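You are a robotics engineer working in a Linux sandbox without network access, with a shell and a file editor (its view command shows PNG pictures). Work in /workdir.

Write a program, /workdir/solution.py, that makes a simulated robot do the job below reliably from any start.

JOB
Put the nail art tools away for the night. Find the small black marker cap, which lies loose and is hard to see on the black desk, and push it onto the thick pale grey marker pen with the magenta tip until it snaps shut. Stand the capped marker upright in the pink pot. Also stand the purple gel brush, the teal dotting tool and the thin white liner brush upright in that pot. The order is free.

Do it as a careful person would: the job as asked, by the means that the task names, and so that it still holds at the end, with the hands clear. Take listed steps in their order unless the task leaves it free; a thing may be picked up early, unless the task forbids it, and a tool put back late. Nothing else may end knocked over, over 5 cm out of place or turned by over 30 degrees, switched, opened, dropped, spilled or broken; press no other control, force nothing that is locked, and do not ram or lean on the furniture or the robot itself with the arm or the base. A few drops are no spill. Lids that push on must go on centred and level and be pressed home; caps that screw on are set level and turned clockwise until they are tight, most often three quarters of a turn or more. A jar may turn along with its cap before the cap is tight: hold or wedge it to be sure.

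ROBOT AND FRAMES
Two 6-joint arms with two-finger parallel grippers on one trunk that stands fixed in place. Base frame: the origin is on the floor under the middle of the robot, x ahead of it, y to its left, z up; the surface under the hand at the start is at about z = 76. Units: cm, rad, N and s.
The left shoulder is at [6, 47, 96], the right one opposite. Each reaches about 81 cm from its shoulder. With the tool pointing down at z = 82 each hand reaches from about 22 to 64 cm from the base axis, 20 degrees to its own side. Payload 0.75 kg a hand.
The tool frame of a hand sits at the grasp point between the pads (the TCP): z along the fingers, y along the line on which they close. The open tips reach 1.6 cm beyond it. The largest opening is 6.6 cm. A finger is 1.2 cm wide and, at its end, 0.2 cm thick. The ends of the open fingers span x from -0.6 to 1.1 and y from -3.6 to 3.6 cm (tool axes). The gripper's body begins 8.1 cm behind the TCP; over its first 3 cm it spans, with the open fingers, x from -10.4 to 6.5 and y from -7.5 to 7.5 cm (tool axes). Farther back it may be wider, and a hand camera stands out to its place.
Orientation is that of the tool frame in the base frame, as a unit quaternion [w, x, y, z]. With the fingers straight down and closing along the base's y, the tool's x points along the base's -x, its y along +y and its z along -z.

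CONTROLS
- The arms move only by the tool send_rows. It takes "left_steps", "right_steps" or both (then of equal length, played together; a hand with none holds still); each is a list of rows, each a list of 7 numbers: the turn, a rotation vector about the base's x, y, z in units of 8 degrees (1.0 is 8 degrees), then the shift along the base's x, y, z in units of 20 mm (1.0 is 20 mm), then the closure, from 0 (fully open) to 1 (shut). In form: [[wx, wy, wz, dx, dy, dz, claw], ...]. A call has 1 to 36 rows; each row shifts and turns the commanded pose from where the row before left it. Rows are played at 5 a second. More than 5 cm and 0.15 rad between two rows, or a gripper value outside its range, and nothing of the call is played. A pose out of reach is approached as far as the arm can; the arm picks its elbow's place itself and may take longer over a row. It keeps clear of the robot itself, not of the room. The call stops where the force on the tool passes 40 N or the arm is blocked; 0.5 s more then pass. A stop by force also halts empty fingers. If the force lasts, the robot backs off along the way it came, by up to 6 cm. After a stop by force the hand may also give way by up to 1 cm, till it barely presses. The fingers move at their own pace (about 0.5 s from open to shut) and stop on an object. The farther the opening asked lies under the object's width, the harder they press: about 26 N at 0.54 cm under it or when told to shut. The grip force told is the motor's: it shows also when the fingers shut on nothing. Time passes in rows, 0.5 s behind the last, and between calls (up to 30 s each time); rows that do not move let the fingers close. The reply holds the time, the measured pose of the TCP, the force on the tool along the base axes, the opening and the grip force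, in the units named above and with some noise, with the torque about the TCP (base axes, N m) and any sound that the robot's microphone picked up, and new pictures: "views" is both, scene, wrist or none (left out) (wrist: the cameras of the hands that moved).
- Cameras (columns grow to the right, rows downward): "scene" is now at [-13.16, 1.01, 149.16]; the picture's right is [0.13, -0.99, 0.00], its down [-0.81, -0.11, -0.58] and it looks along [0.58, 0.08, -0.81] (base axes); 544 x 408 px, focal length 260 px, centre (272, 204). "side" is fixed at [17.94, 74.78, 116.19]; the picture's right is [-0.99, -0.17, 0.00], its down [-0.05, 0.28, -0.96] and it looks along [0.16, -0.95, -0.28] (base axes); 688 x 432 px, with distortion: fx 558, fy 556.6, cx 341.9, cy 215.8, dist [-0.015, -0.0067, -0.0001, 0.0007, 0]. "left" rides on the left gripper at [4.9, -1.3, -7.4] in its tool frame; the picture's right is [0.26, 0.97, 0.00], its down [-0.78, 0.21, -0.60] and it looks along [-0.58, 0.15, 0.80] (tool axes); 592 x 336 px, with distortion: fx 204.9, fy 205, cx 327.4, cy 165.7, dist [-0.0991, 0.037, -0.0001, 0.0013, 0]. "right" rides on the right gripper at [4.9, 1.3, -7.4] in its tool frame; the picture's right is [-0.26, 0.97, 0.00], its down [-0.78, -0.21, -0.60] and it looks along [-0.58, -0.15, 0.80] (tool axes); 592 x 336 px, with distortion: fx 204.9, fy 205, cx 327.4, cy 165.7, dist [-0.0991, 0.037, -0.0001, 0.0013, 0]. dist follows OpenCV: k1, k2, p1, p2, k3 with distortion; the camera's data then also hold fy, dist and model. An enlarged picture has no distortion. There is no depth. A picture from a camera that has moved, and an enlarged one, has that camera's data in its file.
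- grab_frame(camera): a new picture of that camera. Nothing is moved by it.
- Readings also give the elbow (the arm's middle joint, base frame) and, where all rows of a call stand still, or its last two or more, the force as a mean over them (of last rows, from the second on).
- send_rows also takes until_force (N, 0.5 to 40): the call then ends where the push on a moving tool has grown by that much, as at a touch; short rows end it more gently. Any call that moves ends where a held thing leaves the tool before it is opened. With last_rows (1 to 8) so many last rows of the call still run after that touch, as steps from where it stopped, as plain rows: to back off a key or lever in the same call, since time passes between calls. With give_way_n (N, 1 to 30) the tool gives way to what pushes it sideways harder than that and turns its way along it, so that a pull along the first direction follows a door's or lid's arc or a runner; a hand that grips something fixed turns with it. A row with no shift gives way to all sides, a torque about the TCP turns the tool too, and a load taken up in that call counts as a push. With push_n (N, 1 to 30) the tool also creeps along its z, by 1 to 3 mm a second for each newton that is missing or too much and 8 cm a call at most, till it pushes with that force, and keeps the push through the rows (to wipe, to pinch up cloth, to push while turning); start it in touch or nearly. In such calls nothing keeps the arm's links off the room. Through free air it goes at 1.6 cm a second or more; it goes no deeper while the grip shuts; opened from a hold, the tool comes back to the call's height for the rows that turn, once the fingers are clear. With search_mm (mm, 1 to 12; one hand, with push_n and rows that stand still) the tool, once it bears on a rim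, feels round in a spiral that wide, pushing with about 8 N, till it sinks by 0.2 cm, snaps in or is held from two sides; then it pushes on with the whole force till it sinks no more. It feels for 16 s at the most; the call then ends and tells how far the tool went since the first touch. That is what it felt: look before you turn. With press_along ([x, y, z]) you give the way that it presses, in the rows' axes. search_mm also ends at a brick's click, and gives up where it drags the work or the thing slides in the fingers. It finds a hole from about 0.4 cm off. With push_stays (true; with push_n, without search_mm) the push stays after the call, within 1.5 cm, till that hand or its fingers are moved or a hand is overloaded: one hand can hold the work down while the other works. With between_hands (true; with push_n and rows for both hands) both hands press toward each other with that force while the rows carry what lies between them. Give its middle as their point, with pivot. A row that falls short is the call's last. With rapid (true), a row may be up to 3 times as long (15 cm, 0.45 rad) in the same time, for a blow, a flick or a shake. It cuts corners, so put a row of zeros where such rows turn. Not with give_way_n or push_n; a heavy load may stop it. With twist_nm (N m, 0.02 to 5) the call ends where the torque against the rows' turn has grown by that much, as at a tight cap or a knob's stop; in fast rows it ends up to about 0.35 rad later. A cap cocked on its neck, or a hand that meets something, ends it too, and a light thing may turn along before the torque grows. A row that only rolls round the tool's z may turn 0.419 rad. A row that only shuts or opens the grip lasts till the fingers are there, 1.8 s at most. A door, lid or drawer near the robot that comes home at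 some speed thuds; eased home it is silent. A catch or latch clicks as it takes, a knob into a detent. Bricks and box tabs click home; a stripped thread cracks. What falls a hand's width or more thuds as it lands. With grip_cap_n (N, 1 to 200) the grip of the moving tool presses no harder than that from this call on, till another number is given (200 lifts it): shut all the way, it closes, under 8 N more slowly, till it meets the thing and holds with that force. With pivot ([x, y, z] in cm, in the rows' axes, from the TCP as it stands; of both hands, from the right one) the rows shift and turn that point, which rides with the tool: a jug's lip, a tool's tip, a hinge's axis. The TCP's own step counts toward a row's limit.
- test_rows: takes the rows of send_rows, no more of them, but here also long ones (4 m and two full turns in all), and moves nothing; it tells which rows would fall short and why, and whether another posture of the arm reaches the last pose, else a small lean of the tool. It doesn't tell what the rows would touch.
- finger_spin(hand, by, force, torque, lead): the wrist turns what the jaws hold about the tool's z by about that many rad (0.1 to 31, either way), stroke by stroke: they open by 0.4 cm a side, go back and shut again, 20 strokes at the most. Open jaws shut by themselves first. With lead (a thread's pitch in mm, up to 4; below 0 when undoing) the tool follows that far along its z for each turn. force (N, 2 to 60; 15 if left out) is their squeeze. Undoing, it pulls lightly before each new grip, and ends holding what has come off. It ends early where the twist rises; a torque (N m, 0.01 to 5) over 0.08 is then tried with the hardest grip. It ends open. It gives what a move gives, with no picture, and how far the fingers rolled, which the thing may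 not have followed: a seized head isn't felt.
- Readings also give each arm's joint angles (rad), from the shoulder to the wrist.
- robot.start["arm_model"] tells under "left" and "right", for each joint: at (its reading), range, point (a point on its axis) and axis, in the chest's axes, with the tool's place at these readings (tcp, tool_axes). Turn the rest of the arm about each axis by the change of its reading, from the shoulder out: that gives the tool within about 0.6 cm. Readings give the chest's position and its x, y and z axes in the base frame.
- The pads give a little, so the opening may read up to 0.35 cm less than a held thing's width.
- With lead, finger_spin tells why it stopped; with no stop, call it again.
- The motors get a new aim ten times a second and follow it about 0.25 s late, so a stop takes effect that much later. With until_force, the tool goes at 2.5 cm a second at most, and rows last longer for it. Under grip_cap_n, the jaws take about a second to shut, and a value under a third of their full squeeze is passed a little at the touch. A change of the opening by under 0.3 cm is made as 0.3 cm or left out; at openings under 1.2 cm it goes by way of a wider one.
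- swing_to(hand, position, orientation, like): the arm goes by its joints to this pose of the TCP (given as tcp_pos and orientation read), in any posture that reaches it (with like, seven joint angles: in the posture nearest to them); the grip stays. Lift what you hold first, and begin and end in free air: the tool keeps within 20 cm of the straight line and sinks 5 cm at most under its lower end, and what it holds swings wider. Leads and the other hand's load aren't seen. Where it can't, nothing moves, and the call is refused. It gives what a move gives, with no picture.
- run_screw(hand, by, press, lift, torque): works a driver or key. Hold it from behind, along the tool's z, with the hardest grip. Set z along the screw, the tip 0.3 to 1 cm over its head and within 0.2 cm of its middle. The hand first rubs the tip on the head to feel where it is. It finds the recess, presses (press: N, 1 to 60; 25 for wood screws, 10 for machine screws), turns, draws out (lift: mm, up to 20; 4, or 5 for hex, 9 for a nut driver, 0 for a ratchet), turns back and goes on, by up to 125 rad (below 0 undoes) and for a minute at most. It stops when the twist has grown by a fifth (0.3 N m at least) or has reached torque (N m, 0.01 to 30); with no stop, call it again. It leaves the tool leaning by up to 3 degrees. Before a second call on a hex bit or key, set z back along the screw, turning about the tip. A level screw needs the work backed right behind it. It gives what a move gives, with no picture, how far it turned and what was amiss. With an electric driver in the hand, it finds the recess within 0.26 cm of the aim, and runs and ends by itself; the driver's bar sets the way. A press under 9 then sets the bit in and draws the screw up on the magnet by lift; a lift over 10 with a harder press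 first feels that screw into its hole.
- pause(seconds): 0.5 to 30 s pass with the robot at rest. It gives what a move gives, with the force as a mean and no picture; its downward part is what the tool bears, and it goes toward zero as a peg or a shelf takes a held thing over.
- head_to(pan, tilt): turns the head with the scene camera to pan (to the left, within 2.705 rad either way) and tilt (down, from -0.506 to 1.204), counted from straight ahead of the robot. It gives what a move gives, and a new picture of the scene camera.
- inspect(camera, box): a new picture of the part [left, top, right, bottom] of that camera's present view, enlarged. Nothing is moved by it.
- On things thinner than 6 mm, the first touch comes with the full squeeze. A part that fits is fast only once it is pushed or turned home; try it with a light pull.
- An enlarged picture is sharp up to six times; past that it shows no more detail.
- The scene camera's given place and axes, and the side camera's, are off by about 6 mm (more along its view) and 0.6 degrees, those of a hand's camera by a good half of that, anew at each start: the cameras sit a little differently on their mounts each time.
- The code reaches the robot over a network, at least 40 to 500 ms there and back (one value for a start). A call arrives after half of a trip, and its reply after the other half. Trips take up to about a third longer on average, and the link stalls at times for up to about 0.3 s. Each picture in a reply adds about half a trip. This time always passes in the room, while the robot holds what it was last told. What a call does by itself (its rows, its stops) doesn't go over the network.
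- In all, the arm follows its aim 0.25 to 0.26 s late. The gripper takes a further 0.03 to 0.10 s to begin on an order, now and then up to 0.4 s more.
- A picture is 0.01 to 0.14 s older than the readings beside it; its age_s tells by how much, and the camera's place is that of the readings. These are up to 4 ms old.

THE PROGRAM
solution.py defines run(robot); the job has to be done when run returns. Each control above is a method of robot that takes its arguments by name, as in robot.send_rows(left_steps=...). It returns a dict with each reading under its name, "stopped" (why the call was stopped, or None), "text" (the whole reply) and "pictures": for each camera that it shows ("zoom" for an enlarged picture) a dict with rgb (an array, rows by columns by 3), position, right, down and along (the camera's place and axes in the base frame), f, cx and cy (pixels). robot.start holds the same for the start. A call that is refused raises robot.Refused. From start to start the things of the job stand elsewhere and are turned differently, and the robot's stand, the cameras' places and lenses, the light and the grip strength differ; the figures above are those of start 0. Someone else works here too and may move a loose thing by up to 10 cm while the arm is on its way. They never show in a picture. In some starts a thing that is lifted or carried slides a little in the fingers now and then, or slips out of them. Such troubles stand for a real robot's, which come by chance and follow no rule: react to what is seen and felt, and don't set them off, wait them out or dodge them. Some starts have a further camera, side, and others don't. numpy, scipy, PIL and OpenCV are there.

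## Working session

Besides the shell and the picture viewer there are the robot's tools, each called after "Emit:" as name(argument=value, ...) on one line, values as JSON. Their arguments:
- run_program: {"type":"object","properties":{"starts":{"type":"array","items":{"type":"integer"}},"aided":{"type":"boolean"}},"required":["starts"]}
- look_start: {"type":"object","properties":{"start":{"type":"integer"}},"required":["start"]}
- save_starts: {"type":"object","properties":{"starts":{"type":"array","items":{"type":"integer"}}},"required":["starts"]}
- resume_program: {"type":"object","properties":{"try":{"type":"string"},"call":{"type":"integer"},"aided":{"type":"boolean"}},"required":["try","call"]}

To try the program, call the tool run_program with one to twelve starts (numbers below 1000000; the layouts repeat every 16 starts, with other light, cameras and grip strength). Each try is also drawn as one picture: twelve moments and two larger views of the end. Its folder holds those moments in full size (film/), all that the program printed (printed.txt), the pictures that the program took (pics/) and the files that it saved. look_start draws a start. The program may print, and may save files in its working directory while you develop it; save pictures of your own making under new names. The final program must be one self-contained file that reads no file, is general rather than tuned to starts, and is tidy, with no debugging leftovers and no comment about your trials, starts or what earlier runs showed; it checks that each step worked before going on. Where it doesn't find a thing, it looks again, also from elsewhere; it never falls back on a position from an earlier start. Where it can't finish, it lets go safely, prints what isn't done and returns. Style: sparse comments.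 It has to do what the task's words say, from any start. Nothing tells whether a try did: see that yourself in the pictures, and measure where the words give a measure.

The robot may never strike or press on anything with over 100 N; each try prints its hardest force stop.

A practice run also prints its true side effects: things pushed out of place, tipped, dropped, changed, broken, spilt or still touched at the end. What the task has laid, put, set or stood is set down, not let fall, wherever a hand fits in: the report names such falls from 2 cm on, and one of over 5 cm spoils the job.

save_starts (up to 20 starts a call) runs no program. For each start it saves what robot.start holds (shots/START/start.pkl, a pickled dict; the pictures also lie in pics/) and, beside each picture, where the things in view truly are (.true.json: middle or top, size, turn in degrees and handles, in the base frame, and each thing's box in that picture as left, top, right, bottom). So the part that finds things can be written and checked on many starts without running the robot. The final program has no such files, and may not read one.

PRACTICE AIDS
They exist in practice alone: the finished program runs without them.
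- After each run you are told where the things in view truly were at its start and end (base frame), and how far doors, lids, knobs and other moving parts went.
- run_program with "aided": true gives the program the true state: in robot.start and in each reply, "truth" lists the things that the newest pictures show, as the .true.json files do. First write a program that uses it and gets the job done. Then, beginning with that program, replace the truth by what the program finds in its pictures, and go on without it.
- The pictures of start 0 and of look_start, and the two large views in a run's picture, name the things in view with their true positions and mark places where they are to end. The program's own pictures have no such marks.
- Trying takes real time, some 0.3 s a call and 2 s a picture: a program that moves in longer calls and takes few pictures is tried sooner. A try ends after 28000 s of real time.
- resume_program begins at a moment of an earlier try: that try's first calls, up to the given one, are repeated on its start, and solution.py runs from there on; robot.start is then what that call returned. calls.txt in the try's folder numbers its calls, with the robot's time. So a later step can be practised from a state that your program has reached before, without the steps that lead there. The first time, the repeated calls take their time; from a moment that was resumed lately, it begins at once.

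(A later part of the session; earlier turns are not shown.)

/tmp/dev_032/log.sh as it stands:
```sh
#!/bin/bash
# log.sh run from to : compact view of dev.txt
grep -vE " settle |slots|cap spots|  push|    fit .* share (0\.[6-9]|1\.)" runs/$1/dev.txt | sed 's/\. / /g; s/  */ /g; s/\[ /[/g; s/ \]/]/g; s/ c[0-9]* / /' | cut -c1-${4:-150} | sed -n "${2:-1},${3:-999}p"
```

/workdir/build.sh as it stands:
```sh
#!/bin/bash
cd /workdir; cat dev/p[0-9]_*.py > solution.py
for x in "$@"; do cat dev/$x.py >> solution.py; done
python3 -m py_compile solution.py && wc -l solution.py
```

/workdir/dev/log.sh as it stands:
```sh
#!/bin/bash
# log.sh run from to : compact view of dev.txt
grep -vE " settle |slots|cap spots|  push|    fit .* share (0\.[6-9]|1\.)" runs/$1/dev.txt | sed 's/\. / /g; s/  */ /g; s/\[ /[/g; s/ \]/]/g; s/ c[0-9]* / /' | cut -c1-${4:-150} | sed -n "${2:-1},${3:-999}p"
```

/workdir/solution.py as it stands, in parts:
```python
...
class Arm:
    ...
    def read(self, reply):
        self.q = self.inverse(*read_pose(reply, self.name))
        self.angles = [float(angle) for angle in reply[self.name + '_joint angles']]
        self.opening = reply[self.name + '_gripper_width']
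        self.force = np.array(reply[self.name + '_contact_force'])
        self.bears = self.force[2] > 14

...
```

Emit:
run_program(starts=[96,97,98,99,100,101,102,103,104,105,106,108], aided=true)

```text
start 96: the program ran to its end; ended at 410 s after 246 calls; force stops 0; side effects: none; picture: runs/035_start96/film.png
truly, at the start (base frame, cm): marker pen middle [39.1, 5.0, 76.6], turned -90.0 degrees; brush pot middle [52.6, 2.2, 79.8], turned -162.0 degrees; gel brush middle [30.9, 13.0, 76.4], turned -90.0 degrees; dotting tool middle [30.7, -9.0, 76.4], turned -90.0 degrees; liner brush middle [45.7, 17.0, 76.4], turned -90.0 degrees; marker cap middle [45.0, -8.0, 77.1], turned -90.0 degrees; gel polish box lid middle [61.4, -25.8, 77.9], turned to -0.0 degrees (shut 0.0, open 150.0); gel polish box middle [61.6, -25.7, 76.9], turned -72.0 degrees; mixing cup middle [67.9, -23.8, 76.8], turned -90.0 degrees
truly, at the end (base frame, cm): marker pen middle [54.6, 2.2, 82.3], turned 95.0 degrees; brush pot middle [52.6, 2.2, 79.8], turned -162.0 degrees; gel brush middle [51.1, 4.2, 83.3], turned 7.0 degrees; dotting tool middle [52.9, -0.2, 83.5], turned 19.0 degrees; liner brush middle [50.8, 0.5, 83.5], turned -10.0 degrees; gel polish bottle middle [54.5, -47.7, 78.0], turned -46.0 degrees; gel polish box lid middle [61.4, -25.8, 77.9], turned to -0.0 degrees (shut 0.0, open 150.0); swatch stick middle [57.0, -47.9, 76.2], turned -64.0 degrees; gel polish box middle [61.6, -25.7, 76.9], turned -72.0 degrees; brush cap middle [56.6, -53.6, 76.8], turned 16.0 degrees; marker cap middle [55.7, 2.2, 87.5], turned 80.0 degrees
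truly, parts that move: gel polish box lid turns from 0 (shut) to 150 (open) degrees: -0 at the start, -0 to -0 on the way, -0 at the end; nail tip case lid turns from 0 (shut) to 115 (open) degrees: -0 at the start, -0 to -0 on the way, -0 at the end
The marker is capped and all four tools stand in the pot.

start 97: the program ran to its end; ended at 457 s after 254 calls; force stops 0; side effects: none; picture: runs/035_start97/film.png
truly, at the start (base frame, cm): marker pen middle [39.1, 0.0, 76.6], turned -90.0 degrees; brush pot middle [51.9, 0.6, 79.8], turned -139.0 degrees; gel brush middle [30.9, 8.0, 76.4], turned -90.0 degrees; dotting tool middle [30.7, -14.0, 76.4], turned -90.0 degrees; liner brush middle [45.7, 12.0, 76.4], turned -90.0 degrees; marker cap middle [45.0, -13.0, 77.1], turned -90.0 degrees; gel polish box lid middle [61.4, -30.8, 77.9], turned to -0.0 degrees (shut 0.0, open 150.0); gel polish box middle [61.6, -30.7, 76.9], turned -72.0 degrees
truly, at the end (base frame, cm): marker pen middle [53.9, 0.6, 82.3], turned 71.0 degrees; brush pot middle [51.9, 0.6, 79.8], turned -139.0 degrees; gel brush middle [52.2, -1.8, 83.4], turned -10.0 degrees; dotting tool middle [52.4, 3.1, 83.5], turned 28.0 degrees; liner brush middle [49.4, 0.6, 83.5], turned -61.0 degrees; gel polish box lid middle [61.4, -30.8, 77.9], turned to -0.0 degrees (shut 0.0, open 150.0); gel polish bottle middle [54.5, -52.7, 78.0], turned -46.0 degrees; gel polish box middle [61.6, -30.7, 76.9], turned -72.0 degrees; swatch stick middle [57.0, -52.9, 76.2], turned -64.0 degrees; marker cap middle [55.1, 0.6, 87.5], turned 81.0 degrees; mixing cup middle [67.9, -28.9, 76.8], turned -90.0 degrees; brush cap middle [56.6, -58.6, 76.8], turned 16.0 degrees
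truly, parts that move: gel polish box lid turns from 0 (shut) to 150 (open) degrees: -0 at the start, -0 to -0 on the way, -0 at the end; nail tip case lid turns from 0 (shut) to 115 (open) degrees: -0 at the start, -0 to -0 on the way, -0 at the end
The marker is capped and all four tools stand in the pot.

start 98: the program ran to its end; ended at 522 s after 270 calls; force stops 0; side effects: none; picture: runs/035_start98/film.png
truly, at the start (base frame, cm): marker pen middle [39.1, 5.0, 76.6], turned -90.0 degrees; brush pot middle [53.2, -6.5, 79.8], turned 163.0 degrees; gel brush middle [30.9, 13.0, 76.4], turned -90.0 degrees; dotting tool middle [30.7, -9.0, 76.4], turned -90.0 degrees; liner brush middle [45.7, 17.0, 76.4], turned -90.0 degrees; marker cap middle [45.0, -8.0, 77.1], turned -90.0 degrees; gel polish box lid middle [61.4, -25.8, 77.9], turned to -0.0 degrees (shut 0.0, open 150.0); gel polish box middle [61.6, -25.7, 76.9], turned -72.0 degrees; mixing cup middle [67.9, -23.9, 76.8], turned -90.0 degrees
truly, at the end (base frame, cm): marker pen middle [55.1, -5.8, 82.3], turned 68.0 degrees; brush pot middle [53.2, -6.5, 79.8], turned 163.0 degrees; gel brush middle [53.3, -9.0, 83.3], turned -22.0 degrees; dotting tool middle [53.1, -3.9, 83.5], turned 28.0 degrees; liner brush middle [50.8, -7.2, 83.5], turned -31.0 degrees; gel polish bottle middle [54.5, -47.7, 78.0], turned -46.0 degrees; gel polish box lid middle [61.4, -25.8, 77.9], turned to -0.0 degrees (shut 0.0, open 150.0); swatch stick middle [57.0, -47.9, 76.2], turned -64.0 degrees; marker cap middle [56.3, -5.4, 87.5], turned 52.0 degrees; gel polish box middle [61.6, -25.7, 76.9], turned -72.0 degrees; brush cap middle [56.6, -53.6, 76.8], turned 16.0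 degrees
truly, parts that move: gel polish box lid turns from 0 (shut) to 150 (open) degrees: -0 at the start, -0 to -0 on the way, -0 at the end; nail tip case lid turns from 0 (shut) to 115 (open) degrees: -0 at the start, -0 to -0 on the way, -0 at the end; ten second key slides from 0 (shut) to 2 (open) mm: -0 at the start, -0 to -0 on the way, -0 at the end; thirty second key slides from 0 (shut) to 2 (open) mm: -0 at the start, -0 to -0 on the way, -0 at the end; sixty second key slides from 0 (shut) to 2 (open) mm: -0 at the start, -0 to -0 on the way, -0 at the end
The marker is capped and all four tools stand in the pot.

start 99: the program ran to its end; ended at 523 s after 293 calls; force stops 0; side effects: none; picture: runs/035_start99/film.png
truly, at the start (base frame, cm): marker pen middle [39.1, -5.0, 76.6], turned -90.0 degrees; brush pot middle [54.2, 0.9, 79.8], turned 56.0 degrees; gel brush middle [30.9, 3.0, 76.4], turned -90.0 degrees; dotting tool middle [30.7, -19.0, 76.4], turned -90.0 degrees; liner brush middle [45.7, 7.0, 76.4], turned -90.0 degrees; marker cap middle [45.0, -18.0, 77.1], turned -90.0 degrees
truly, at the end (base frame, cm): marker pen middle [56.1, 0.1, 82.3], turned 74.0 degrees; brush pot middle [54.2, 0.9, 79.8], turned 56.0 degrees; gel brush middle [55.6, 3.0, 83.3], turned -1.0 degrees; dotting tool middle [54.2, -1.6, 83.4], turned 14.0 degrees; liner brush middle [51.8, 1.7, 83.5], turned -61.0 degrees; gel polish box lid middle [61.4, -35.8, 77.9], turned to -0.0 degrees (shut 0.0, open 150.0); gel polish box middle [61.6, -35.7, 76.9], turned -72.0 degrees; gel polish bottle middle [54.5, -57.7, 78.0], turned -46.0 degrees; marker cap middle [57.2, -0.2, 87.5], turned 84.0 degrees; mixing cup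 middle [67.9, -33.8, 76.8], turned -90.0 degrees; swatch stick middle [57.0, -57.9, 76.2], turned -64.0 degrees
truly, parts that move: gel polish box lid turns from 0 (shut) to 150 (open) degrees: -0 at the start, -0 to -0 on the way, -0 at the end; nail tip case lid turns from 0 (shut) to 115 (open) degrees: -0 at the start, -0 to -0 on the way, -0 at the end
The marker is capped and all four tools stand in the pot.

start 100: the program ran to its end; ended at 423 s after 256 calls; force stops 0; side effects: none; picture: runs/035_start100/film.png
truly, at the start (base frame, cm): marker pen middle [39.1, 0.0, 76.6], turned -90.0 degrees; brush pot middle [53.6, -2.2, 79.8], turned -3.0 degrees; gel brush middle [30.9, 8.0, 76.4], turned -90.0 degrees; dotting tool middle [30.7, -14.0, 76.4], turned -90.0 degrees; liner brush middle [45.7, 12.0, 76.4], turned -90.0 degrees; marker cap middle [45.0, -13.0, 77.1], turned -90.0 degrees
truly, at the end (base frame, cm): marker pen middle [55.5, -2.8, 82.3], turned 110.0 degrees; brush pot middle [53.6, -2.2, 79.8], turned -3.0 degrees; gel brush middle [54.7, -0.1, 83.3], turned -3.0 degrees; dotting tool middle [54.3, -4.6, 83.4], turned -1.0 degrees; liner brush middle [51.1, -2.0, 83.5], turned -62.0 degrees; gel polish bottle middle [54.5, -52.7, 78.0], turned -46.0 degrees; gel polish box lid middle [61.4, -30.8, 77.9], turned to -0.0 degrees (shut 0.0, open 150.0); gel polish box middle [61.6, -30.7, 76.9], turned -72.0 degrees; swatch stick middle [57.0, -52.9, 76.2], turned -64.0 degrees; marker cap middle [56.4, -3.2, 87.6], turned 69.0 degrees; brush cap middle [56.6, -58.6, 76.8], turned 16.0 degrees
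truly, parts that move: gel polish box lid turns from 0 (shut) to 150 (open) degrees: -0 at the start, -0 to -0 on the way, -0 at the end; nail tip case lid turns from 0 (shut) to 115 (open) degrees: -0 at the start, -0 to -0 on the way, -0 at the end
The marker is capped and all four tools stand in the pot.

start 101: the program ran to its end; ended at 449 s after 267 calls; force stops 0; side effects: none; picture: runs/035_start101/film.png
truly, at the start (base frame, cm): marker pen middle [39.1, 5.0, 76.6], turned -90.0 degrees; brush pot middle [51.6, 3.0, 79.8], turned 72.0 degrees; gel brush middle [30.9, 13.0, 76.4], turned -90.0 degrees; dotting tool middle [30.7, -9.0, 76.4], turned -90.0 degrees; liner brush middle [45.7, 17.0, 76.4], turned -90.0 degrees; marker cap middle [45.0, -8.0, 77.1], turned -90.0 degrees; gel polish box lid middle [61.4, -25.8, 77.9], turned to -0.0 degrees (shut 0.0, open 150.0); gel polish box middle [61.6, -25.7, 76.9], turned -72.0 degrees; mixing cup middle [67.9, -23.9, 76.8], turned -90.0 degrees
truly, at the end (base frame, cm): marker pen middle [53.6, 3.0, 82.3], turned 105.0 degrees; brush pot middle [51.6, 3.0, 79.8], turned 72.0 degrees; gel brush middle [51.9, 0.6, 83.4], turned -8.0 degrees; dotting tool middle [52.4, 5.4, 83.4], turned 26.0 degrees; liner brush middle [49.0, 3.0, 83.6], turned -57.0 degrees; gel polish bottle middle [54.5, -47.7, 78.0], turned -46.0 degrees; gel polish box lid middle [61.4, -25.8, 77.9], turned to -0.0 degrees (shut 0.0, open 150.0); swatch stick middle [57.0, -47.9, 76.2], turned -64.0 degrees; gel polish box middle [61.6, -25.7, 76.9], turned -72.0 degrees; marker cap middle [55.0, 3.0, 87.4], turned 47.0 degrees; brush cap middle [56.6, -53.6, 76.8], turned 16.0 degrees
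truly, parts that move: gel polish box lid turns from 0 (shut) to 150 (open) degrees: -0 at the start, -0 to -0 on the way, -0 at the end; nail tip case lid turns from 0 (shut) to 115 (open) degrees: -0 at the start, -0 to -0 on the way, -0 at the end
The marker is capped and all four tools stand in the pot.

start 102: the program ran to its end; ended at 452 s after 288 calls; force stops 0; side effects: none; picture: runs/035_start102/film.png
truly, at the start (base frame, cm): marker pen middle [39.1, -5.0, 76.6], turned -90.0 degrees; brush pot middle [53.9, -1.0, 79.8], turned -20.0 degrees; gel brush middle [30.9, 3.0, 76.4], turned -90.0 degrees; dotting tool middle [30.7, -19.0, 76.4], turned -90.0 degrees; liner brush middle [45.7, 7.0, 76.4], turned -90.0 degrees; marker cap middle [45.0, -18.0, 77.1], turned -90.0 degrees; gel polish box lid middle [61.4, -35.8, 77.9], turned to -0.0 degrees (shut 0.0, open 150.0); gel polish box middle [61.6, -35.7, 76.9], turned -72.0 degrees
truly, at the end (base frame, cm): marker pen middle [55.8, -1.7, 82.3], turned 74.0 degrees; brush pot middle [53.9, -1.0, 79.8], turned -20.0 degrees; gel brush middle [55.5, 1.0, 83.3], turned 0.0 degrees; dotting tool middle [52.5, 1.1, 83.5], turned 74.0 degrees; liner brush middle [52.1, -2.8, 83.5], turned -14.0 degrees; gel polish box lid middle [61.4, -35.8, 77.9], turned to -0.0 degrees (shut 0.0, open 150.0); gel polish box middle [61.6, -35.7, 76.9], turned -72.0 degrees; gel polish bottle middle [54.5, -57.7, 78.0], turned -46.0 degrees; marker cap middle [57.1, -2.1, 87.5], turned -35.0 degrees; swatch stick middle [57.0, -57.9, 76.2], turned -64.0 degrees; mixing cup middle [67.9, -33.8, 76.8], turned -90.0 degrees
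truly, parts that move: gel polish box lid turns from 0 (shut) to 150 (open) degrees: -0 at the start, -0 to -0 on the way, -0 at the end; nail tip case lid turns from 0 (shut) to 115 (open) degrees: -0 at the start, -0 to -0 on the way, -0 at the end
The liner brush was let go inside the pot, but is hidden there.
The marker is capped and all four tools stand in the pot.

start 103: the program ran to its end; ended at 668 s after 361 calls; force stops 0; side effects: none; picture: runs/035_start103/film.png
truly, at the start (base frame, cm): marker pen middle [39.1, 5.0, 76.6], turned -90.0 degrees; brush pot middle [47.6, -1.1, 79.8], turned 18.0 degrees; gel brush middle [30.9, 13.0, 76.4], turned -90.0 degrees; dotting tool middle [30.7, -9.0, 76.4], turned -90.0 degrees; liner brush middle [45.7, 17.0, 76.4], turned -90.0 degrees; marker cap middle [45.0, -8.0, 77.1], turned -90.0 degrees; gel polish box lid middle [61.4, -25.8, 77.9], turned to -0.0 degrees (shut 0.0, open 150.0); gel polish box middle [61.6, -25.7, 76.9], turned -72.0 degrees; mixing cup middle [67.9, -23.8, 76.8], turned -90.0 degrees
truly, at the end (base frame, cm): marker pen middle [49.5, -1.0, 82.3], turned 125.0 degrees; brush pot middle [47.6, -1.1, 79.8], turned 18.0 degrees; gel brush middle [48.1, 1.2, 83.3], turned 11.0 degrees; dotting tool middle [47.9, -3.6, 83.5], turned 79.0 degrees; liner brush middle [45.9, -2.9, 83.5], turned -22.0 degrees; gel polish bottle middle [54.5, -47.7, 78.0], turned -46.0 degrees; gel polish box lid middle [61.4, -25.8, 77.9], turned to -0.0 degrees (shut 0.0, open 150.0); swatch stick middle [57.0, -47.9, 76.2], turned -64.0 degrees; marker cap middle [50.7, -0.8, 87.5], turned 93.0 degrees; gel polish box middle [61.6, -25.7, 76.9], turned -72.0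 degrees; brush cap middle [56.6, -53.6, 76.8], turned 16.0 degrees
truly, parts that move: gel polish box lid turns from 0 (shut) to 150 (open) degrees: -0 at the start, -0 to -0 on the way, -0 at the end; nail tip case lid turns from 0 (shut) to 115 (open) degrees: -0 at the start, -0 to -0 on the way, -0 at the end; ten second key slides from 0 (shut) to 2 (open) mm: -0 at the start, -0 to -0 on the way, -0 at the end
Setback: the cap cannot be brought to the marker.
The marker is capped and all four tools stand in the pot.

start 104: the program ran to its end; ended at 497 s after 270 calls; force stops 0; side effects: none; picture: runs/035_start104/film.png
truly, at the start (base frame, cm): marker pen middle [39.1, 10.0, 76.6], turned -90.0 degrees; brush pot middle [53.7, -3.5, 79.8], turned -113.0 degrees; gel brush middle [30.9, 18.0, 76.4], turned -90.0 degrees; dotting tool middle [30.7, -4.0, 76.4], turned -90.0 degrees; liner brush middle [45.7, 22.0, 76.4], turned -90.0 degrees; marker cap middle [45.0, -3.0, 77.1], turned -90.0 degrees; gel polish box lid middle [61.4, -20.8, 77.9], turned to -0.0 degrees (shut 0.0, open 150.0); gel polish box middle [61.6, -20.7, 76.9], turned -72.0 degrees; mixing cup middle [67.9, -18.8, 76.8], turned -90.0 degrees; jar lid middle [72.0, 0.0, 78.1], turned -90.0 degrees
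truly, at the end (base frame, cm): marker pen middle [55.7, -3.5, 82.3], turned 37.0 degrees; brush pot middle [53.7, -3.5, 79.8], turned -113.0 degrees; gel brush middle [54.2, -1.1, 83.3], turned 11.0 degrees; dotting tool middle [54.4, -5.9, 83.5], turned 3.0 degrees; liner brush middle [51.1, -3.3, 83.5], turned -54.0 degrees; gel polish bottle middle [54.5, -42.7, 78.0], turned -46.0 degrees; swatch stick middle [57.0, -42.9, 76.2], turned -64.0 degrees; brush cap middle [56.6, -48.6, 76.8], turned 16.0 degrees; gel polish box lid middle [61.4, -20.8, 77.9], turned to -0.0 degrees (shut 0.0, open 150.0); gel polish box middle [61.6, -20.7, 76.9], turned -72.0 degrees; marker cap middle [56.8, -3.6, 87.6], turned 20.0 degrees
truly, parts that move: gel polish box lid turns from 0 (shut) to 150 (open) degrees: -0 at the start, -0 to -0 on the way, -0 at the end; nail tip case lid turns from 0 (shut) to 115 (open) degrees: -0 at the start, -0 to -0 on the way, -0 at the end; ten second key slides from 0 (shut) to 2 (open) mm: -0 at the start, -0 to -0 on the way, -0 at the end; thirty second key slides from 0 (shut) to 2 (open) mm: -0 at the start, -0 to -0 on the way, -0 at the end; sixty second key slides from 0 (shut) to 2 (open) mm: -0 at the start, -0 to -0 on the way, -0 at the end; low heat key slides from 0 (shut) to 2 (open) mm: -0 at the start, -0 to -0 on the way, -0 at the end
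Setback: the dotting tool is not under the hand.
The marker is capped and all four tools stand in the pot.

start 105: the program ran to its end; ended at 512 s after 271 calls; force stops 0; side effects: none; picture: runs/035_start105/film.png
truly, at the start (base frame, cm): marker pen middle [39.1, 5.0, 76.6], turned -90.0 degrees; brush pot middle [54.2, -5.2, 79.8], turned 176.0 degrees; gel brush middle [30.9, 13.0, 76.4], turned -90.0 degrees; dotting tool middle [30.7, -9.0, 76.4], turned -90.0 degrees; liner brush middle [45.7, 17.0, 76.4], turned -90.0 degrees; marker cap middle [45.0, -8.0, 77.1], turned -90.0 degrees; gel polish box lid middle [61.4, -25.8, 77.9], turned to -0.0 degrees (shut 0.0, open 150.0); gel polish box middle [61.6, -25.7, 76.9], turned -72.0 degrees; mixing cup middle [67.9, -23.8, 76.8], turned -90.0 degrees; jar lid middle [72.0, -5.0, 78.1], turned -90.0 degrees
truly, at the end (base frame, cm): marker pen middle [56.1, -5.8, 82.3], turned 87.0 degrees; brush pot middle [54.2, -5.2, 79.8], turned 176.0 degrees; gel brush middle [55.5, -3.1, 83.3], turned 2.0 degrees; dotting tool middle [54.8, -7.7, 83.5], turned -1.0 degrees; liner brush middle [51.6, -5.0, 83.5], turned -68.0 degrees; gel polish bottle middle [54.5, -47.7, 78.0], turned -46.0 degrees; gel polish box lid middle [61.4, -25.8, 77.9], turned to -0.0 degrees (shut 0.0, open 150.0); swatch stick middle [57.0, -47.9, 76.2], turned -64.0 degrees; gel polish box middle [61.6, -25.7, 76.9], turned -72.0 degrees; marker cap middle [57.2, -6.2, 87.5], turned 69.0 degrees; brush cap middle [56.6, -53.6, 76.8], turned 16.0 degrees
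truly, parts that move: gel polish box lid turns from 0 (shut) to 150 (open) degrees: -0 at the start, -0 to -0 on the way, -0 at the end; nail tip case lid turns from 0 (shut) to 115 (open) degrees: -0 at the start, -0 to -0 on the way, -0 at the end; ten second key slides from 0 (shut) to 2 (open) mm: -0 at the start, -0 to -0 on the way, -0 at the end; thirty second key slides from 0 (shut) to 2 (open) mm: -0 at the start, -0 to -0 on the way, -0 at the end; sixty second key slides from 0 (shut) to 2 (open) mm: -0 at the start, -0 to -0 on the way, -0 at the end
The marker is capped and all four tools stand in the pot.

start 106: the program ran to its end; ended at 484 s after 274 calls; force stops 0; side effects: none; picture: runs/035_start106/film.png
truly, at the start (base frame, cm): marker pen middle [39.1, -5.0, 76.6], turned -90.0 degrees; brush pot middle [53.8, -3.5, 79.8], turned 52.0 degrees; gel brush middle [30.9, 3.0, 76.4], turned -90.0 degrees; dotting tool middle [30.7, -19.0, 76.4], turned -90.0 degrees; liner brush middle [45.7, 7.0, 76.4], turned -90.0 degrees; marker cap middle [45.0, -18.0, 77.1], turned -90.0 degrees; gel polish box lid middle [61.4, -35.8, 77.9], turned to -0.0 degrees (shut 0.0, open 150.0); gel polish box middle [61.6, -35.7, 76.9], turned -72.0 degrees
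truly, at the end (base frame, cm): marker pen middle [55.7, -4.3, 82.3], turned 73.0 degrees; brush pot middle [53.8, -3.5, 79.8], turned 52.0 degrees; gel brush middle [55.1, -1.4, 83.3], turned -10.0 degrees; dotting tool middle [54.3, -5.9, 83.5], turned 5.0 degrees; liner brush middle [51.4, -3.2, 83.5], turned -70.0 degrees; gel polish box lid middle [61.4, -35.8, 77.9], turned to -0.0 degrees (shut 0.0, open 150.0); gel polish box middle [61.6, -35.7, 76.9], turned -72.0 degrees; marker cap middle [56.8, -4.8, 87.5], turned 87.0 degrees; gel polish bottle middle [54.5, -57.7, 78.0], turned -46.0 degrees; swatch stick middle [57.0, -57.9, 76.2], turned -64.0 degrees
truly, parts that move: gel polish box lid turns from 0 (shut) to 150 (open) degrees: -0 at the start, -0 to -0 on the way, -0 at the end; nail tip case lid turns from 0 (shut) to 115 (open) degrees: -0 at the start, -0 to -0 on the way, -0 at the end
The marker is capped and all four tools stand in the pot.

start 108: the program ran to its end; ended at 484 s after 266 calls; force stops 0; side effects: none; picture: runs/035_start108/film.png
truly, at the start (base frame, cm): marker pen middle [39.1, -5.0, 76.6], turned -90.0 degrees; brush pot middle [53.3, -2.7, 79.8], turned -164.0 degrees; gel brush middle [30.9, 3.0, 76.4], turned -90.0 degrees; dotting tool middle [30.7, -19.0, 76.4], turned -90.0 degrees; liner brush middle [45.7, 7.0, 76.4], turned -90.0 degrees; marker cap middle [45.0, -18.0, 77.1], turned -90.0 degrees; gel polish box lid middle [61.4, -35.8, 77.9], turned to -0.0 degrees (shut 0.0, open 150.0)
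truly, at the end (base frame, cm): marker pen middle [55.2, -3.4, 82.3], turned 72.0 degrees; brush pot middle [53.3, -2.7, 79.8], turned -164.0 degrees; gel brush middle [53.0, -0.3, 83.3], turned -12.0 degrees; dotting tool middle [53.1, -5.2, 83.5], turned 19.0 degrees; liner brush middle [50.8, -3.4, 83.5], turned -30.0 degrees; gel polish box lid middle [61.4, -35.8, 77.9], turned to -0.0 degrees (shut 0.0, open 150.0); gel polish box middle [61.6, -35.7, 76.9], turned -72.0 degrees; marker cap middle [56.3, -3.9, 87.5], turned 71.0 degrees; gel polish bottle middle [54.5, -57.7, 78.0], turned -46.0 degrees; swatch stick middle [57.0, -57.9, 76.2], turned -64.0 degrees; mixing cup middle [67.9, -33.8, 76.8], turned -90.0 degrees
truly, parts that move: gel polish box lid turns from 0 (shut) to 150 (open) degrees: -0 at the start, -0 to -0 on the way, -0 at the end; nail tip case lid turns from 0 (shut) to 115 (open) degrees: -0 at the start, -0 to -0 on the way, -0 at the end
The marker is capped and all four tools stand in the pot.
```

```bash
cd /workdir && cp -r dev /tmp/dev_035; dev/log.sh 035_start103 12 62 175; grep -c sight_mouth runs/035_start*/dev.txt | sed 's/.*start//; s/.dev.txt//' | tr '\n' ' '; timeout 100 python3 dev/t_holds.py 035
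```

```text
liner brush [45.7 17.03 76.4] ax [-1 0 0.] d [0 0.03 0] tilt 90
[36-36] t112 locate True [0.96 0.96] pot [47.55 -0.98 79.75] ax [0 0 1.] d [-0.05 0.12 -0.05] tilt 0
[44-44] t130 locate True [0.62 0.45] cap [45.16 -7.82 77.1] ax [0 0 1.] d [0.16 0.18 0] tilt 0
[36-44] t130 find_cap cap [45.16 -7.82 77.1] ax [0 0 1.] d [0.16 0.18 0] tilt 0
[46-46] t134 locate True [0.96 0.96] pot [47.56 -0.98 79.75] ax [0 0 1.] d [-0.04 0.12 -0.05] tilt 0
[46-46] t134 plan_capping 112 cost 4.4 left foot [38 0 76.] point [-0 -1 0.] pick [1.4 0.55]
[52-52] t148 locate True [0.91 0.67] marker [39.1 5.07 76.58] ax [-1 0 0.] d [0 0.07 -0.02] tilt 90
[58-59] t161 grip left 0 -> 1.12
[46-60] t163 take left marker [39.04 5.1 80.34] ax [-1 0.01 0] d [0.04 0.1 -0.06] tilt 90 grasp [8.2 0.44 0] hold [-7.19 0 4.58] [0.91 -0 -0.42]
 fit marker share 0.39 x [-0.26 -0.02 -0.01 0 0.04] [-9 1.] [-1 1.]
[64-67] t170 check_hold 4.71 marker [37.89 -2.1 85.35] ax [-0.01 0.45 0.89] d [0.09 0.2 -0.05] tilt 27 hold [-4.44 0 8.41] [0.62 0.01 -0.79]
[71-74] t179 check_hold 0.50 marker [38.05 -0.2 81.47] ax [-0 0.01 1] d [0.15 0 -0.43] tilt 0 hold [-4.61 -0.01 8.88] [0.62 0.01 -0.79]
[77-80] t186 check_hold 0.18 marker [38.09 -0 82.04] ax [0 0 1.] d [0.19 -0 -0.26] tilt 0 hold [-4.58 -0.09 8.73] [0.62 0.01 -0.79]
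 fit cap share 0.30 x [0.03 -0.09]
[86-86] t196 locate True [0.96 0.49] cap [45.09 -7.83 77.1] ax [0 0 1.] d [0.09 0.17 0] tilt 0
[90-91] t205 grip right 0 -> 1.12
[80-92] t207 take right cap [44.89 -7.81 81.11] ax [0.01 -0 1] d [0.09 0.09 0.01] tilt 0 grasp [1.4 0.55] hold [0.64 -0 1.94] [-0.52 0 -0.85]
[97-99] t220 let_go right loose
[93-99] t220 put_down right
[102-105] t228 check_hold 0.23 marker [37.81 0.15 84.84] ax [0.01 -0.01 1] d [0.11 0.05 -0.16] tilt 1 hold [-4.44 -0.09 8.55] [0.62 0.01 -0.79]
[110-112] t245 let_go left loose
[102-112] t245 put_down left
[115-115] t251 locate True [0.96 0.96] pot [47.56 -0.98 79.75] ax [0 0 1.] d [-0.04 0.12 -0.05] tilt 0
[116-116] t251 locate True [0.96 0.96] pot [47.55 -0.98 79.75] ax [0 0 1.] d [-0.05 0.12 -0.05] tilt 0
[116-116] t251 plan_capping 65 cost 4.3 left foot [34 0 76.] point [-0.17 -0.98 0] pick [0.35 0.4]
[122-122] t266 locate True [0.91 0.69] marker [41.8 7.98 76.58] ax [-1 -0.01 0] d [-0 0.08 -0.02] tilt 90
[128-129] t279 grip left 0 -> 1.08
[116-130] t281 take left marker [41.72 7.69 80.49] ax [-1 -0 0.01] d [-0.08 0.09 -0.01] tilt 90 grasp [8.2 0.44 -0.05] hold [-7.12 0 4.63] [0.9 -0 -0.43]
[134-137] t288 check_hold 0.42 marker [33.91 -0.26 84.67] ax [-0.01 0.02 1] d [0.21 0.04 -0.23] tilt 0 hold [-7.19 0.01 5.04] [0.9 0.01 -0.44]
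[139-142] t293 check_hold 0.12 marker [34.01 -0.07 81.9] ax [0.01 0 1] d [0.11 0.03 -0.2] tilt 1 hold [-7.13 -0.09 5.06] [0.9 0.01 -0.44]
 fit cap share 0.33 x [0.08 0.04]
[148-148] t302 locate True [0.96 0.63] cap [42.65 -8.16 77.1] ax [0 0 1.] d [0.15 0.14 0] tilt 0
[153-154] t314 grip right 0 -> 1.01
[142-155] t316 take right cap [42.61 -8.23 81.02] ax [-0 0.01 1] d [0.21 0.07 -0.08] tilt 1 grasp [0.35 0.4] hold [0.49 0 1.92] [-0.38 -0 -0.92]
[160-161] t323 sight_seat [-0.11 0.11 0.2] cap [34.2 -0.09 89.48] ax [0.01 0 1] d [0.1 0.11 -0.12] tilt 0
[163-165] t328 sight_mouth True [-0.18 -0.13 1.52] F [2 4 7.] w 1.01 true [-0.2 -0.2 1.6] tilt 0 1
[172-174] t340 sight_mouth True [-0.12 -0.05 1.51] F [11 17 -2.] w 1.01 true [-0.1 -0.1 1.6] tilt 0 1
[180-182] t354 sight_mouth True [-0.08 -0.17 1.45] F [4 5 -7.] w 1.01 true [-0.1 -0.3 1.5] tilt 0 1
[187-189] t365 sight_mouth True [-0.04 -0.17 1.53] F [-6 -7 -5.] w 1.01 true [-0.1 -0.3 1.6] tilt 0 1
[194-196] t376 sight_mouth True [-0.1 -0.25 1.47] F [-5 -9 -6.] w 1.01 true [-0.1 -0.3 1.6] tilt 0 1
[197-199] t379 sight_mouth True [-0.01 0.03 0.73] F [-6 -11 2.] w 1.01 true [0 0 0.8] tilt 0 1
[158-199] t379 start_cap 
 SOUND 203 heard: snap
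[199-204] t387 press True r dp [-0.03 0.03 -0.06] dr 0.003 F [7 9 0] w 1.01
[204-206] t393 let_go right on
[206-208] t393 neck_shows False
[215-216] t418 watch_pot right tcp [41.59 -14.36 109.01] eye [39.87 -21.28 113.47] room 6.0
[218-219] t418 check_hold 0.39 marker [49.43 -0.97 91.52] ax [0.14 0.02 0.99] d [0.13 0.13 0.12] tilt 9 hold [-6.96 -0.04 5.1] [0.88 -0 -0.47]
[219-219] t418 locate True [0.88 0.88] pot [47.69 -1.03 79.75] ax [0 0 1.] d [0.09 0.07 -0.05] tilt 0
[224-224] t425 locate False [0.46 0.46] pot
[224-226] t431 let_go left potted
100:2 101:4 102:3 103:6 104:2 105:2 106:4 108:2 96:2 97:3 98:2 99:7 views 1 49
   marker 11 [0.74 0.74 0.75 0.78 0.82 0.84]
   gel 12 [0.93 0.93 0.93 0.93 0.93 0.94]
   dotting 14 [0.73 0.75 0.78 0.9  0.93 0.95]
   liner 12 [0.78 0.78 0.78 0.82 0.86 0.92]
views 3 29
   marker 29 [0.77 0.79 0.81 0.82 0.84 0.88]
035_start100 72 3 marker 0.08 [0.89, 0.89] d 0.78 tilt 0 true 0
035_start101 66 3 marker 0.45 [0.85, 0.85] d 1.11 tilt 0 true 0
035_start101 73 3 marker 0.11 [0.86, 0.86] d 1.09 tilt 0 true 0
035_start101 137 1 marker 0.41 [0.79, 0.79] d 1.13 tilt 11 true 11
035_start101 176 1 gel 0.17 [0.93, 0.93] d 1.28 tilt 11 true 11
035_start101 217 1 dotting 0.18 [0.94, 0.94] d 1.15 tilt 11 true 12
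035_start101 254 1 liner 0.47 [0.78, 0.78] d 1.05 tilt 11 true 10
035_start103 67 3 marker 4.71 [0.89, 0.39, 0.89] d 0.22 tilt 27 true 27
035_start103 299 1 dotting 3.59 [0.73, 0.39, 0.73] d 0.19 tilt 20 true 20
035_start105 68 3 marker 0.13 [0.83, 0.88] d 1.14 tilt 0 true 0
035_start105 74 3 marker 0.62 [0.87, 0.86] d 1.11 tilt 0 true 1
035_start105 81 3 marker 0.31 [0.83, 0.82] d 1.06 tilt 0 true 0
035_start105 130 1 marker 0.36 [0.73, 0.75] d 1.08 tilt 11 true 10
035_start105 172 1 gel 0.09 [0.94, 0.94] d 1.21 tilt 11 true 12
035_start105 215 1 dotting 0.37 [0.82, 0.82] d 1.16 tilt 11 true 12
035_start105 256 1 liner 0.25 [0.81, 0.83] d 1.03 tilt 11 true 11
035_start108 205 1 dotting 0.97 [0.93, 0.93] d 0.17 tilt 11 true 11
```

View /workdir/runs/035_start103/film.png

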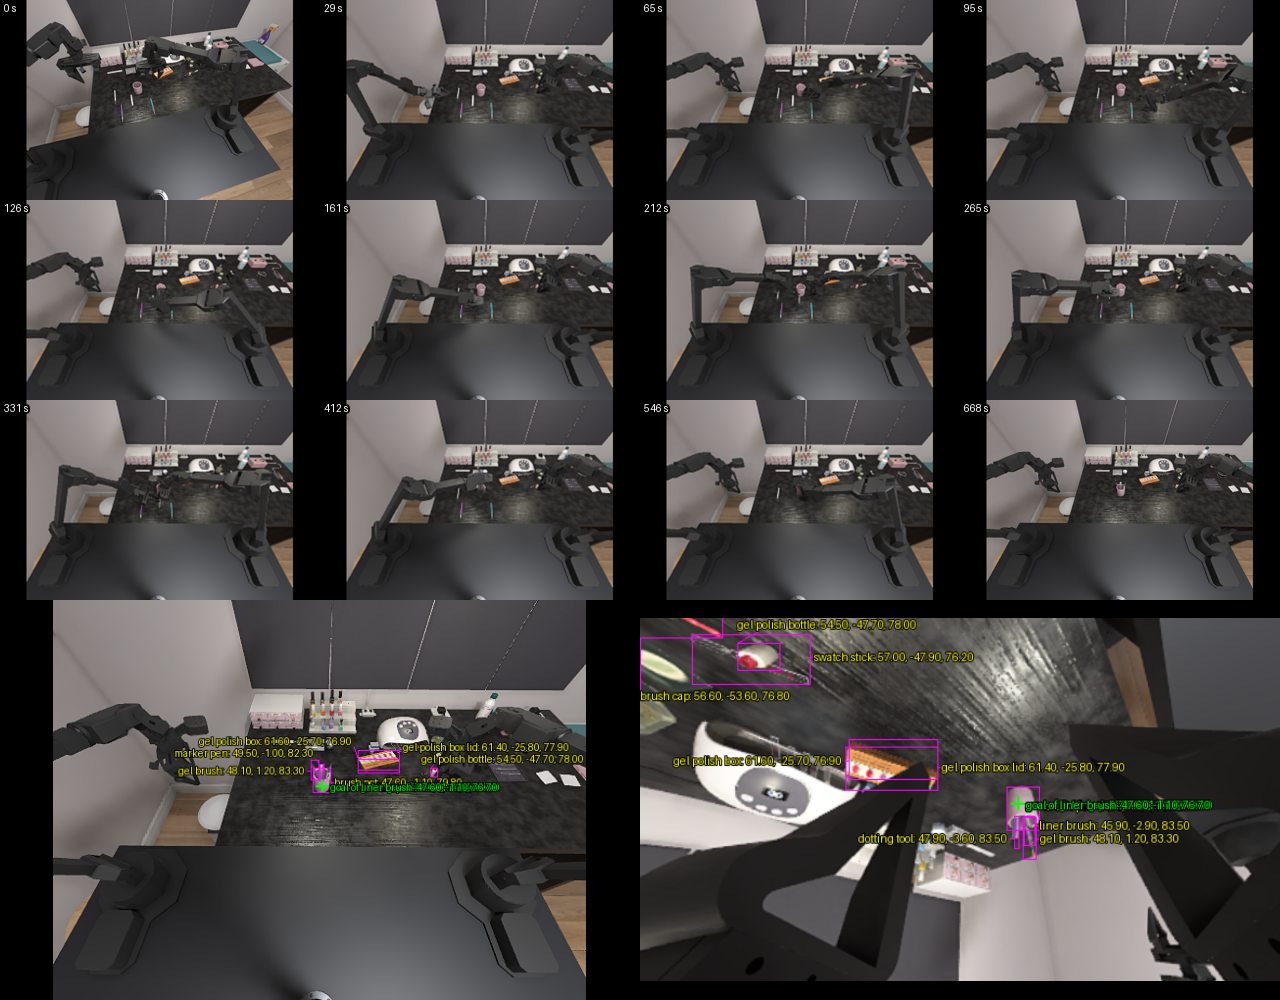

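```bash
cd /workdir && ./build.sh && python3 - <<'EOF'
import ast, re, collections
src = open('solution.py').read(); tree = ast.parse(src)
words = collections.Counter(re.findall(r'[A-Za-z_]\w*', src))
defs = [n.name for n in ast.walk(tree) if isinstance(n, (ast.FunctionDef, ast.ClassDef))]
names = {n.id for n in ast.walk(tree) if isinstance(n, ast.Name) and isinstance(n.ctx, ast.Store)} | {n.attr for n in ast.walk(tree) if isinstance(n, ast.Attribute) and isinstance(n.ctx, ast.Store)}
args = {a.arg for n in ast.walk(tree) if isinstance(n, ast.FunctionDef) for a in n.args.args}
print('used once:', [w for w in set(defs) | names | args if words[w] < 2])
for f in ast.walk(tree):
    if isinstance(f, ast.FunctionDef):
        loads = {n.id for n in ast.walk(f) if isinstance(n, ast.Name) and isinstance(n.ctx, ast.Load)}
        stores = {n.id for n in ast.walk(f) if isinstance(n, ast.Name) and isinstance(n.ctx, ast.Store)} | {a.arg for a in f.args.args}
        un = stores - loads - {'_', 'self'}
        if un: print(f.name, 'unused', un)
print('longest lines', sorted(map(len, src.split('\n')))[-8:], 'over 130:', sum(len(l) > 130 for l in src.split('\n')))
print(re.findall(r'(?i)truth|open\(|pickle|imwrite|debug|trial run|start \d', src))
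print([l.strip() for l in src.split('\n') if '#' in l])
print([l.strip() for l in src.split('\n') if 'print(' in l])
print('blank runs', [src[:m.start()].count('\n') for m in re.finditer(r'\n{4,}', src)])
EOF
awk 'length > 130 {print FILENAME": "FNR": "$0}' dev/p[0-9]_*.py; grep -n -B3 -A2 "^# -----" solution.py | head -90
```

```text
1794 solution.py
used once: []
rim_lines unused {'cap'}
longest lines [133, 134, 135, 135, 136, 137, 140, 145] over 130: 11
[]
['# ---------------------------------------------------------------- geometry', '# ---------------------------------------------------------------- things', '# ---------------------------------------------------------------- pictures', '# ---------------------------------------------------------------- finding things', '# ---------------------------------------------------------------- measuring things', "# ---------------------------------------------------------------- the robot's geometry and its errors", '# ---------------------------------------------------------------- calibration', '# ---------------------------------------------------------------- moving and looking', '# ---------------------------------------------------------------- taking and putting down', '# ---------------------------------------------------------------- the job']
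["print(f'The {rod.name} was let go inside the pot, but is hidden there.')", "print(f'Setback: {trouble}.')", "print('Not done: ' + ', '.join(left) + '.' if left else 'The marker is capped and all four tools stand in the pot.')"]
blank runs []
dev/p2_vision.py: 295:     xs, ys = (span(max(c - reach, low) - around, min(c + reach, high) + around, step) for c, (low, high) in zip(centre, DESK_AREA))
dev/p5_rig.py: 141:             for q in np.concatenate([np.linspace(a, b, int(abs(b - a).max() / 0.09) + 3)[1:] for a, b in zip(corners, corners[1:])]):
dev/p6_find.py: 176:             spots = [pose[0] + pose[1] for score, pose in spot(cap, views, centre[:2], reach, 8) if score > 0.35 and self.vacant(cap, pose)]
dev/p7_job.py: 79:             ways = [(2 * (lean - 0.2) ** 2, top_grasp, azimuth, lean) for azimuth in AZIMUTHS[::2] for lean in (0.1, 0.25, 0.4, 0.55)]
dev/p7_job.py: 81:             ways = [(0.06 * (along - 7) ** 2 + 2 * lean ** 2 + 2 * tilt ** 2 - 0.3 * facing, side_grasp, along, lean, tilt, facing)
dev/p7_job.py: 90:         return ranked((cost + pose_cost(arm, [raised(way(), d) for d in (0, 2.5, 5, 8)], opening, beads, 0), way) for cost, way in ways)
dev/p7_job.py: 181:             rests = [(abs(swing) + (not thing.is_rod), thing.lying(np.r_[place, np.pi + swing]), -Z) for swing in span(-1.5, 1.5, 0.5)]
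dev/p7_job.py: 251:         return ranked((pose_cost(arm, [shifted(pose, seat[1] * d) for d in (0, 5)], 2.4, beads), pointing) for pose, pointing in poses)
dev/p7_job.py: 263:                     beads = np.r_[things, holder.beads(tool_pose(hold, (foot, Z), pointing), 1.2), self.marker.beads((foot, Z))[:12]]
dev/p7_job.py: 266:                         cost = pose_cost(presser, [raised(pick(), d) for d in (0, 4, 8)], 4, beads, 1) + press[0][0] if press else np.inf
dev/p7_job.py: 362:         pointing, = best(self.presses(presser, presser.hold, seat, self.obstacles(presser, [marker])), 'the cap cannot be brought to the marker')
23-    """A step did not work out."""
24-
25-
26:# ---------------------------------------------------------------- geometry
27-
28-def norm(v):
--
79-    return np.linspace(low, high, max(2, int(round((high - low) / step)) + 1))
80-
81-
82:# ---------------------------------------------------------------- things
83-
84-class Thing:
--
170-    return np.array(fingers + [grid(*box) for box in GRIPPER_BODY])
171-
172-
173:# ---------------------------------------------------------------- pictures
174-
175-HUES = {'purple': (283, 24, 0.42), 'teal': (183, 32, 0.45), 'tan': (32, 18, 0.45), 'pink': (338, 36, 0.17)}
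--
253-    return np.clip(1 / np.median(rgb / rgb.mean(1, keepdims=True), 0), 0.75, 1.3).astype(np.float32)
254-
255-
256:# ---------------------------------------------------------------- finding things
257-
258-def rod_score(view, rod, base, axis):
--
393-    return np.c_[np.repeat(points, len(angles), 0), np.tile(angles, len(points))]
394-
395-
396:# ---------------------------------------------------------------- measuring things
397-
398-def outline(view, thing, pose, count=44):
--
621-    return share > 0.45
622-
623-
624:# ---------------------------------------------------------------- the robot's geometry and its errors
625-
626-def camera_pose(picture):
--
843-    return 3 * np.exp(-gap / 0.7) if gap > least else np.inf
844-
845-
846:# ---------------------------------------------------------------- calibration
847-
848-def floating(thing):
--
891-    residuals(least_squares(residuals, z, max_nfev=15, ftol=1e-4).x)
892-
893-
894:# ---------------------------------------------------------------- moving and looking
895-
896-def row_poses(arm, aims, pace):
--
1295-        return self.locate_in_pot(rod, views + [self.view_of_pot(self.head)])
1296-
1297-
1298:# ---------------------------------------------------------------- taking and putting down
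1299-
1300-def pinch(thing, along, rotation, gap=0.0):
--
1524-        raise Trouble(f'the {thing.name} has to be moved first')
1525-
1526-
1527:# ---------------------------------------------------------------- the job
1528-
1529-class Job(Handler):
```

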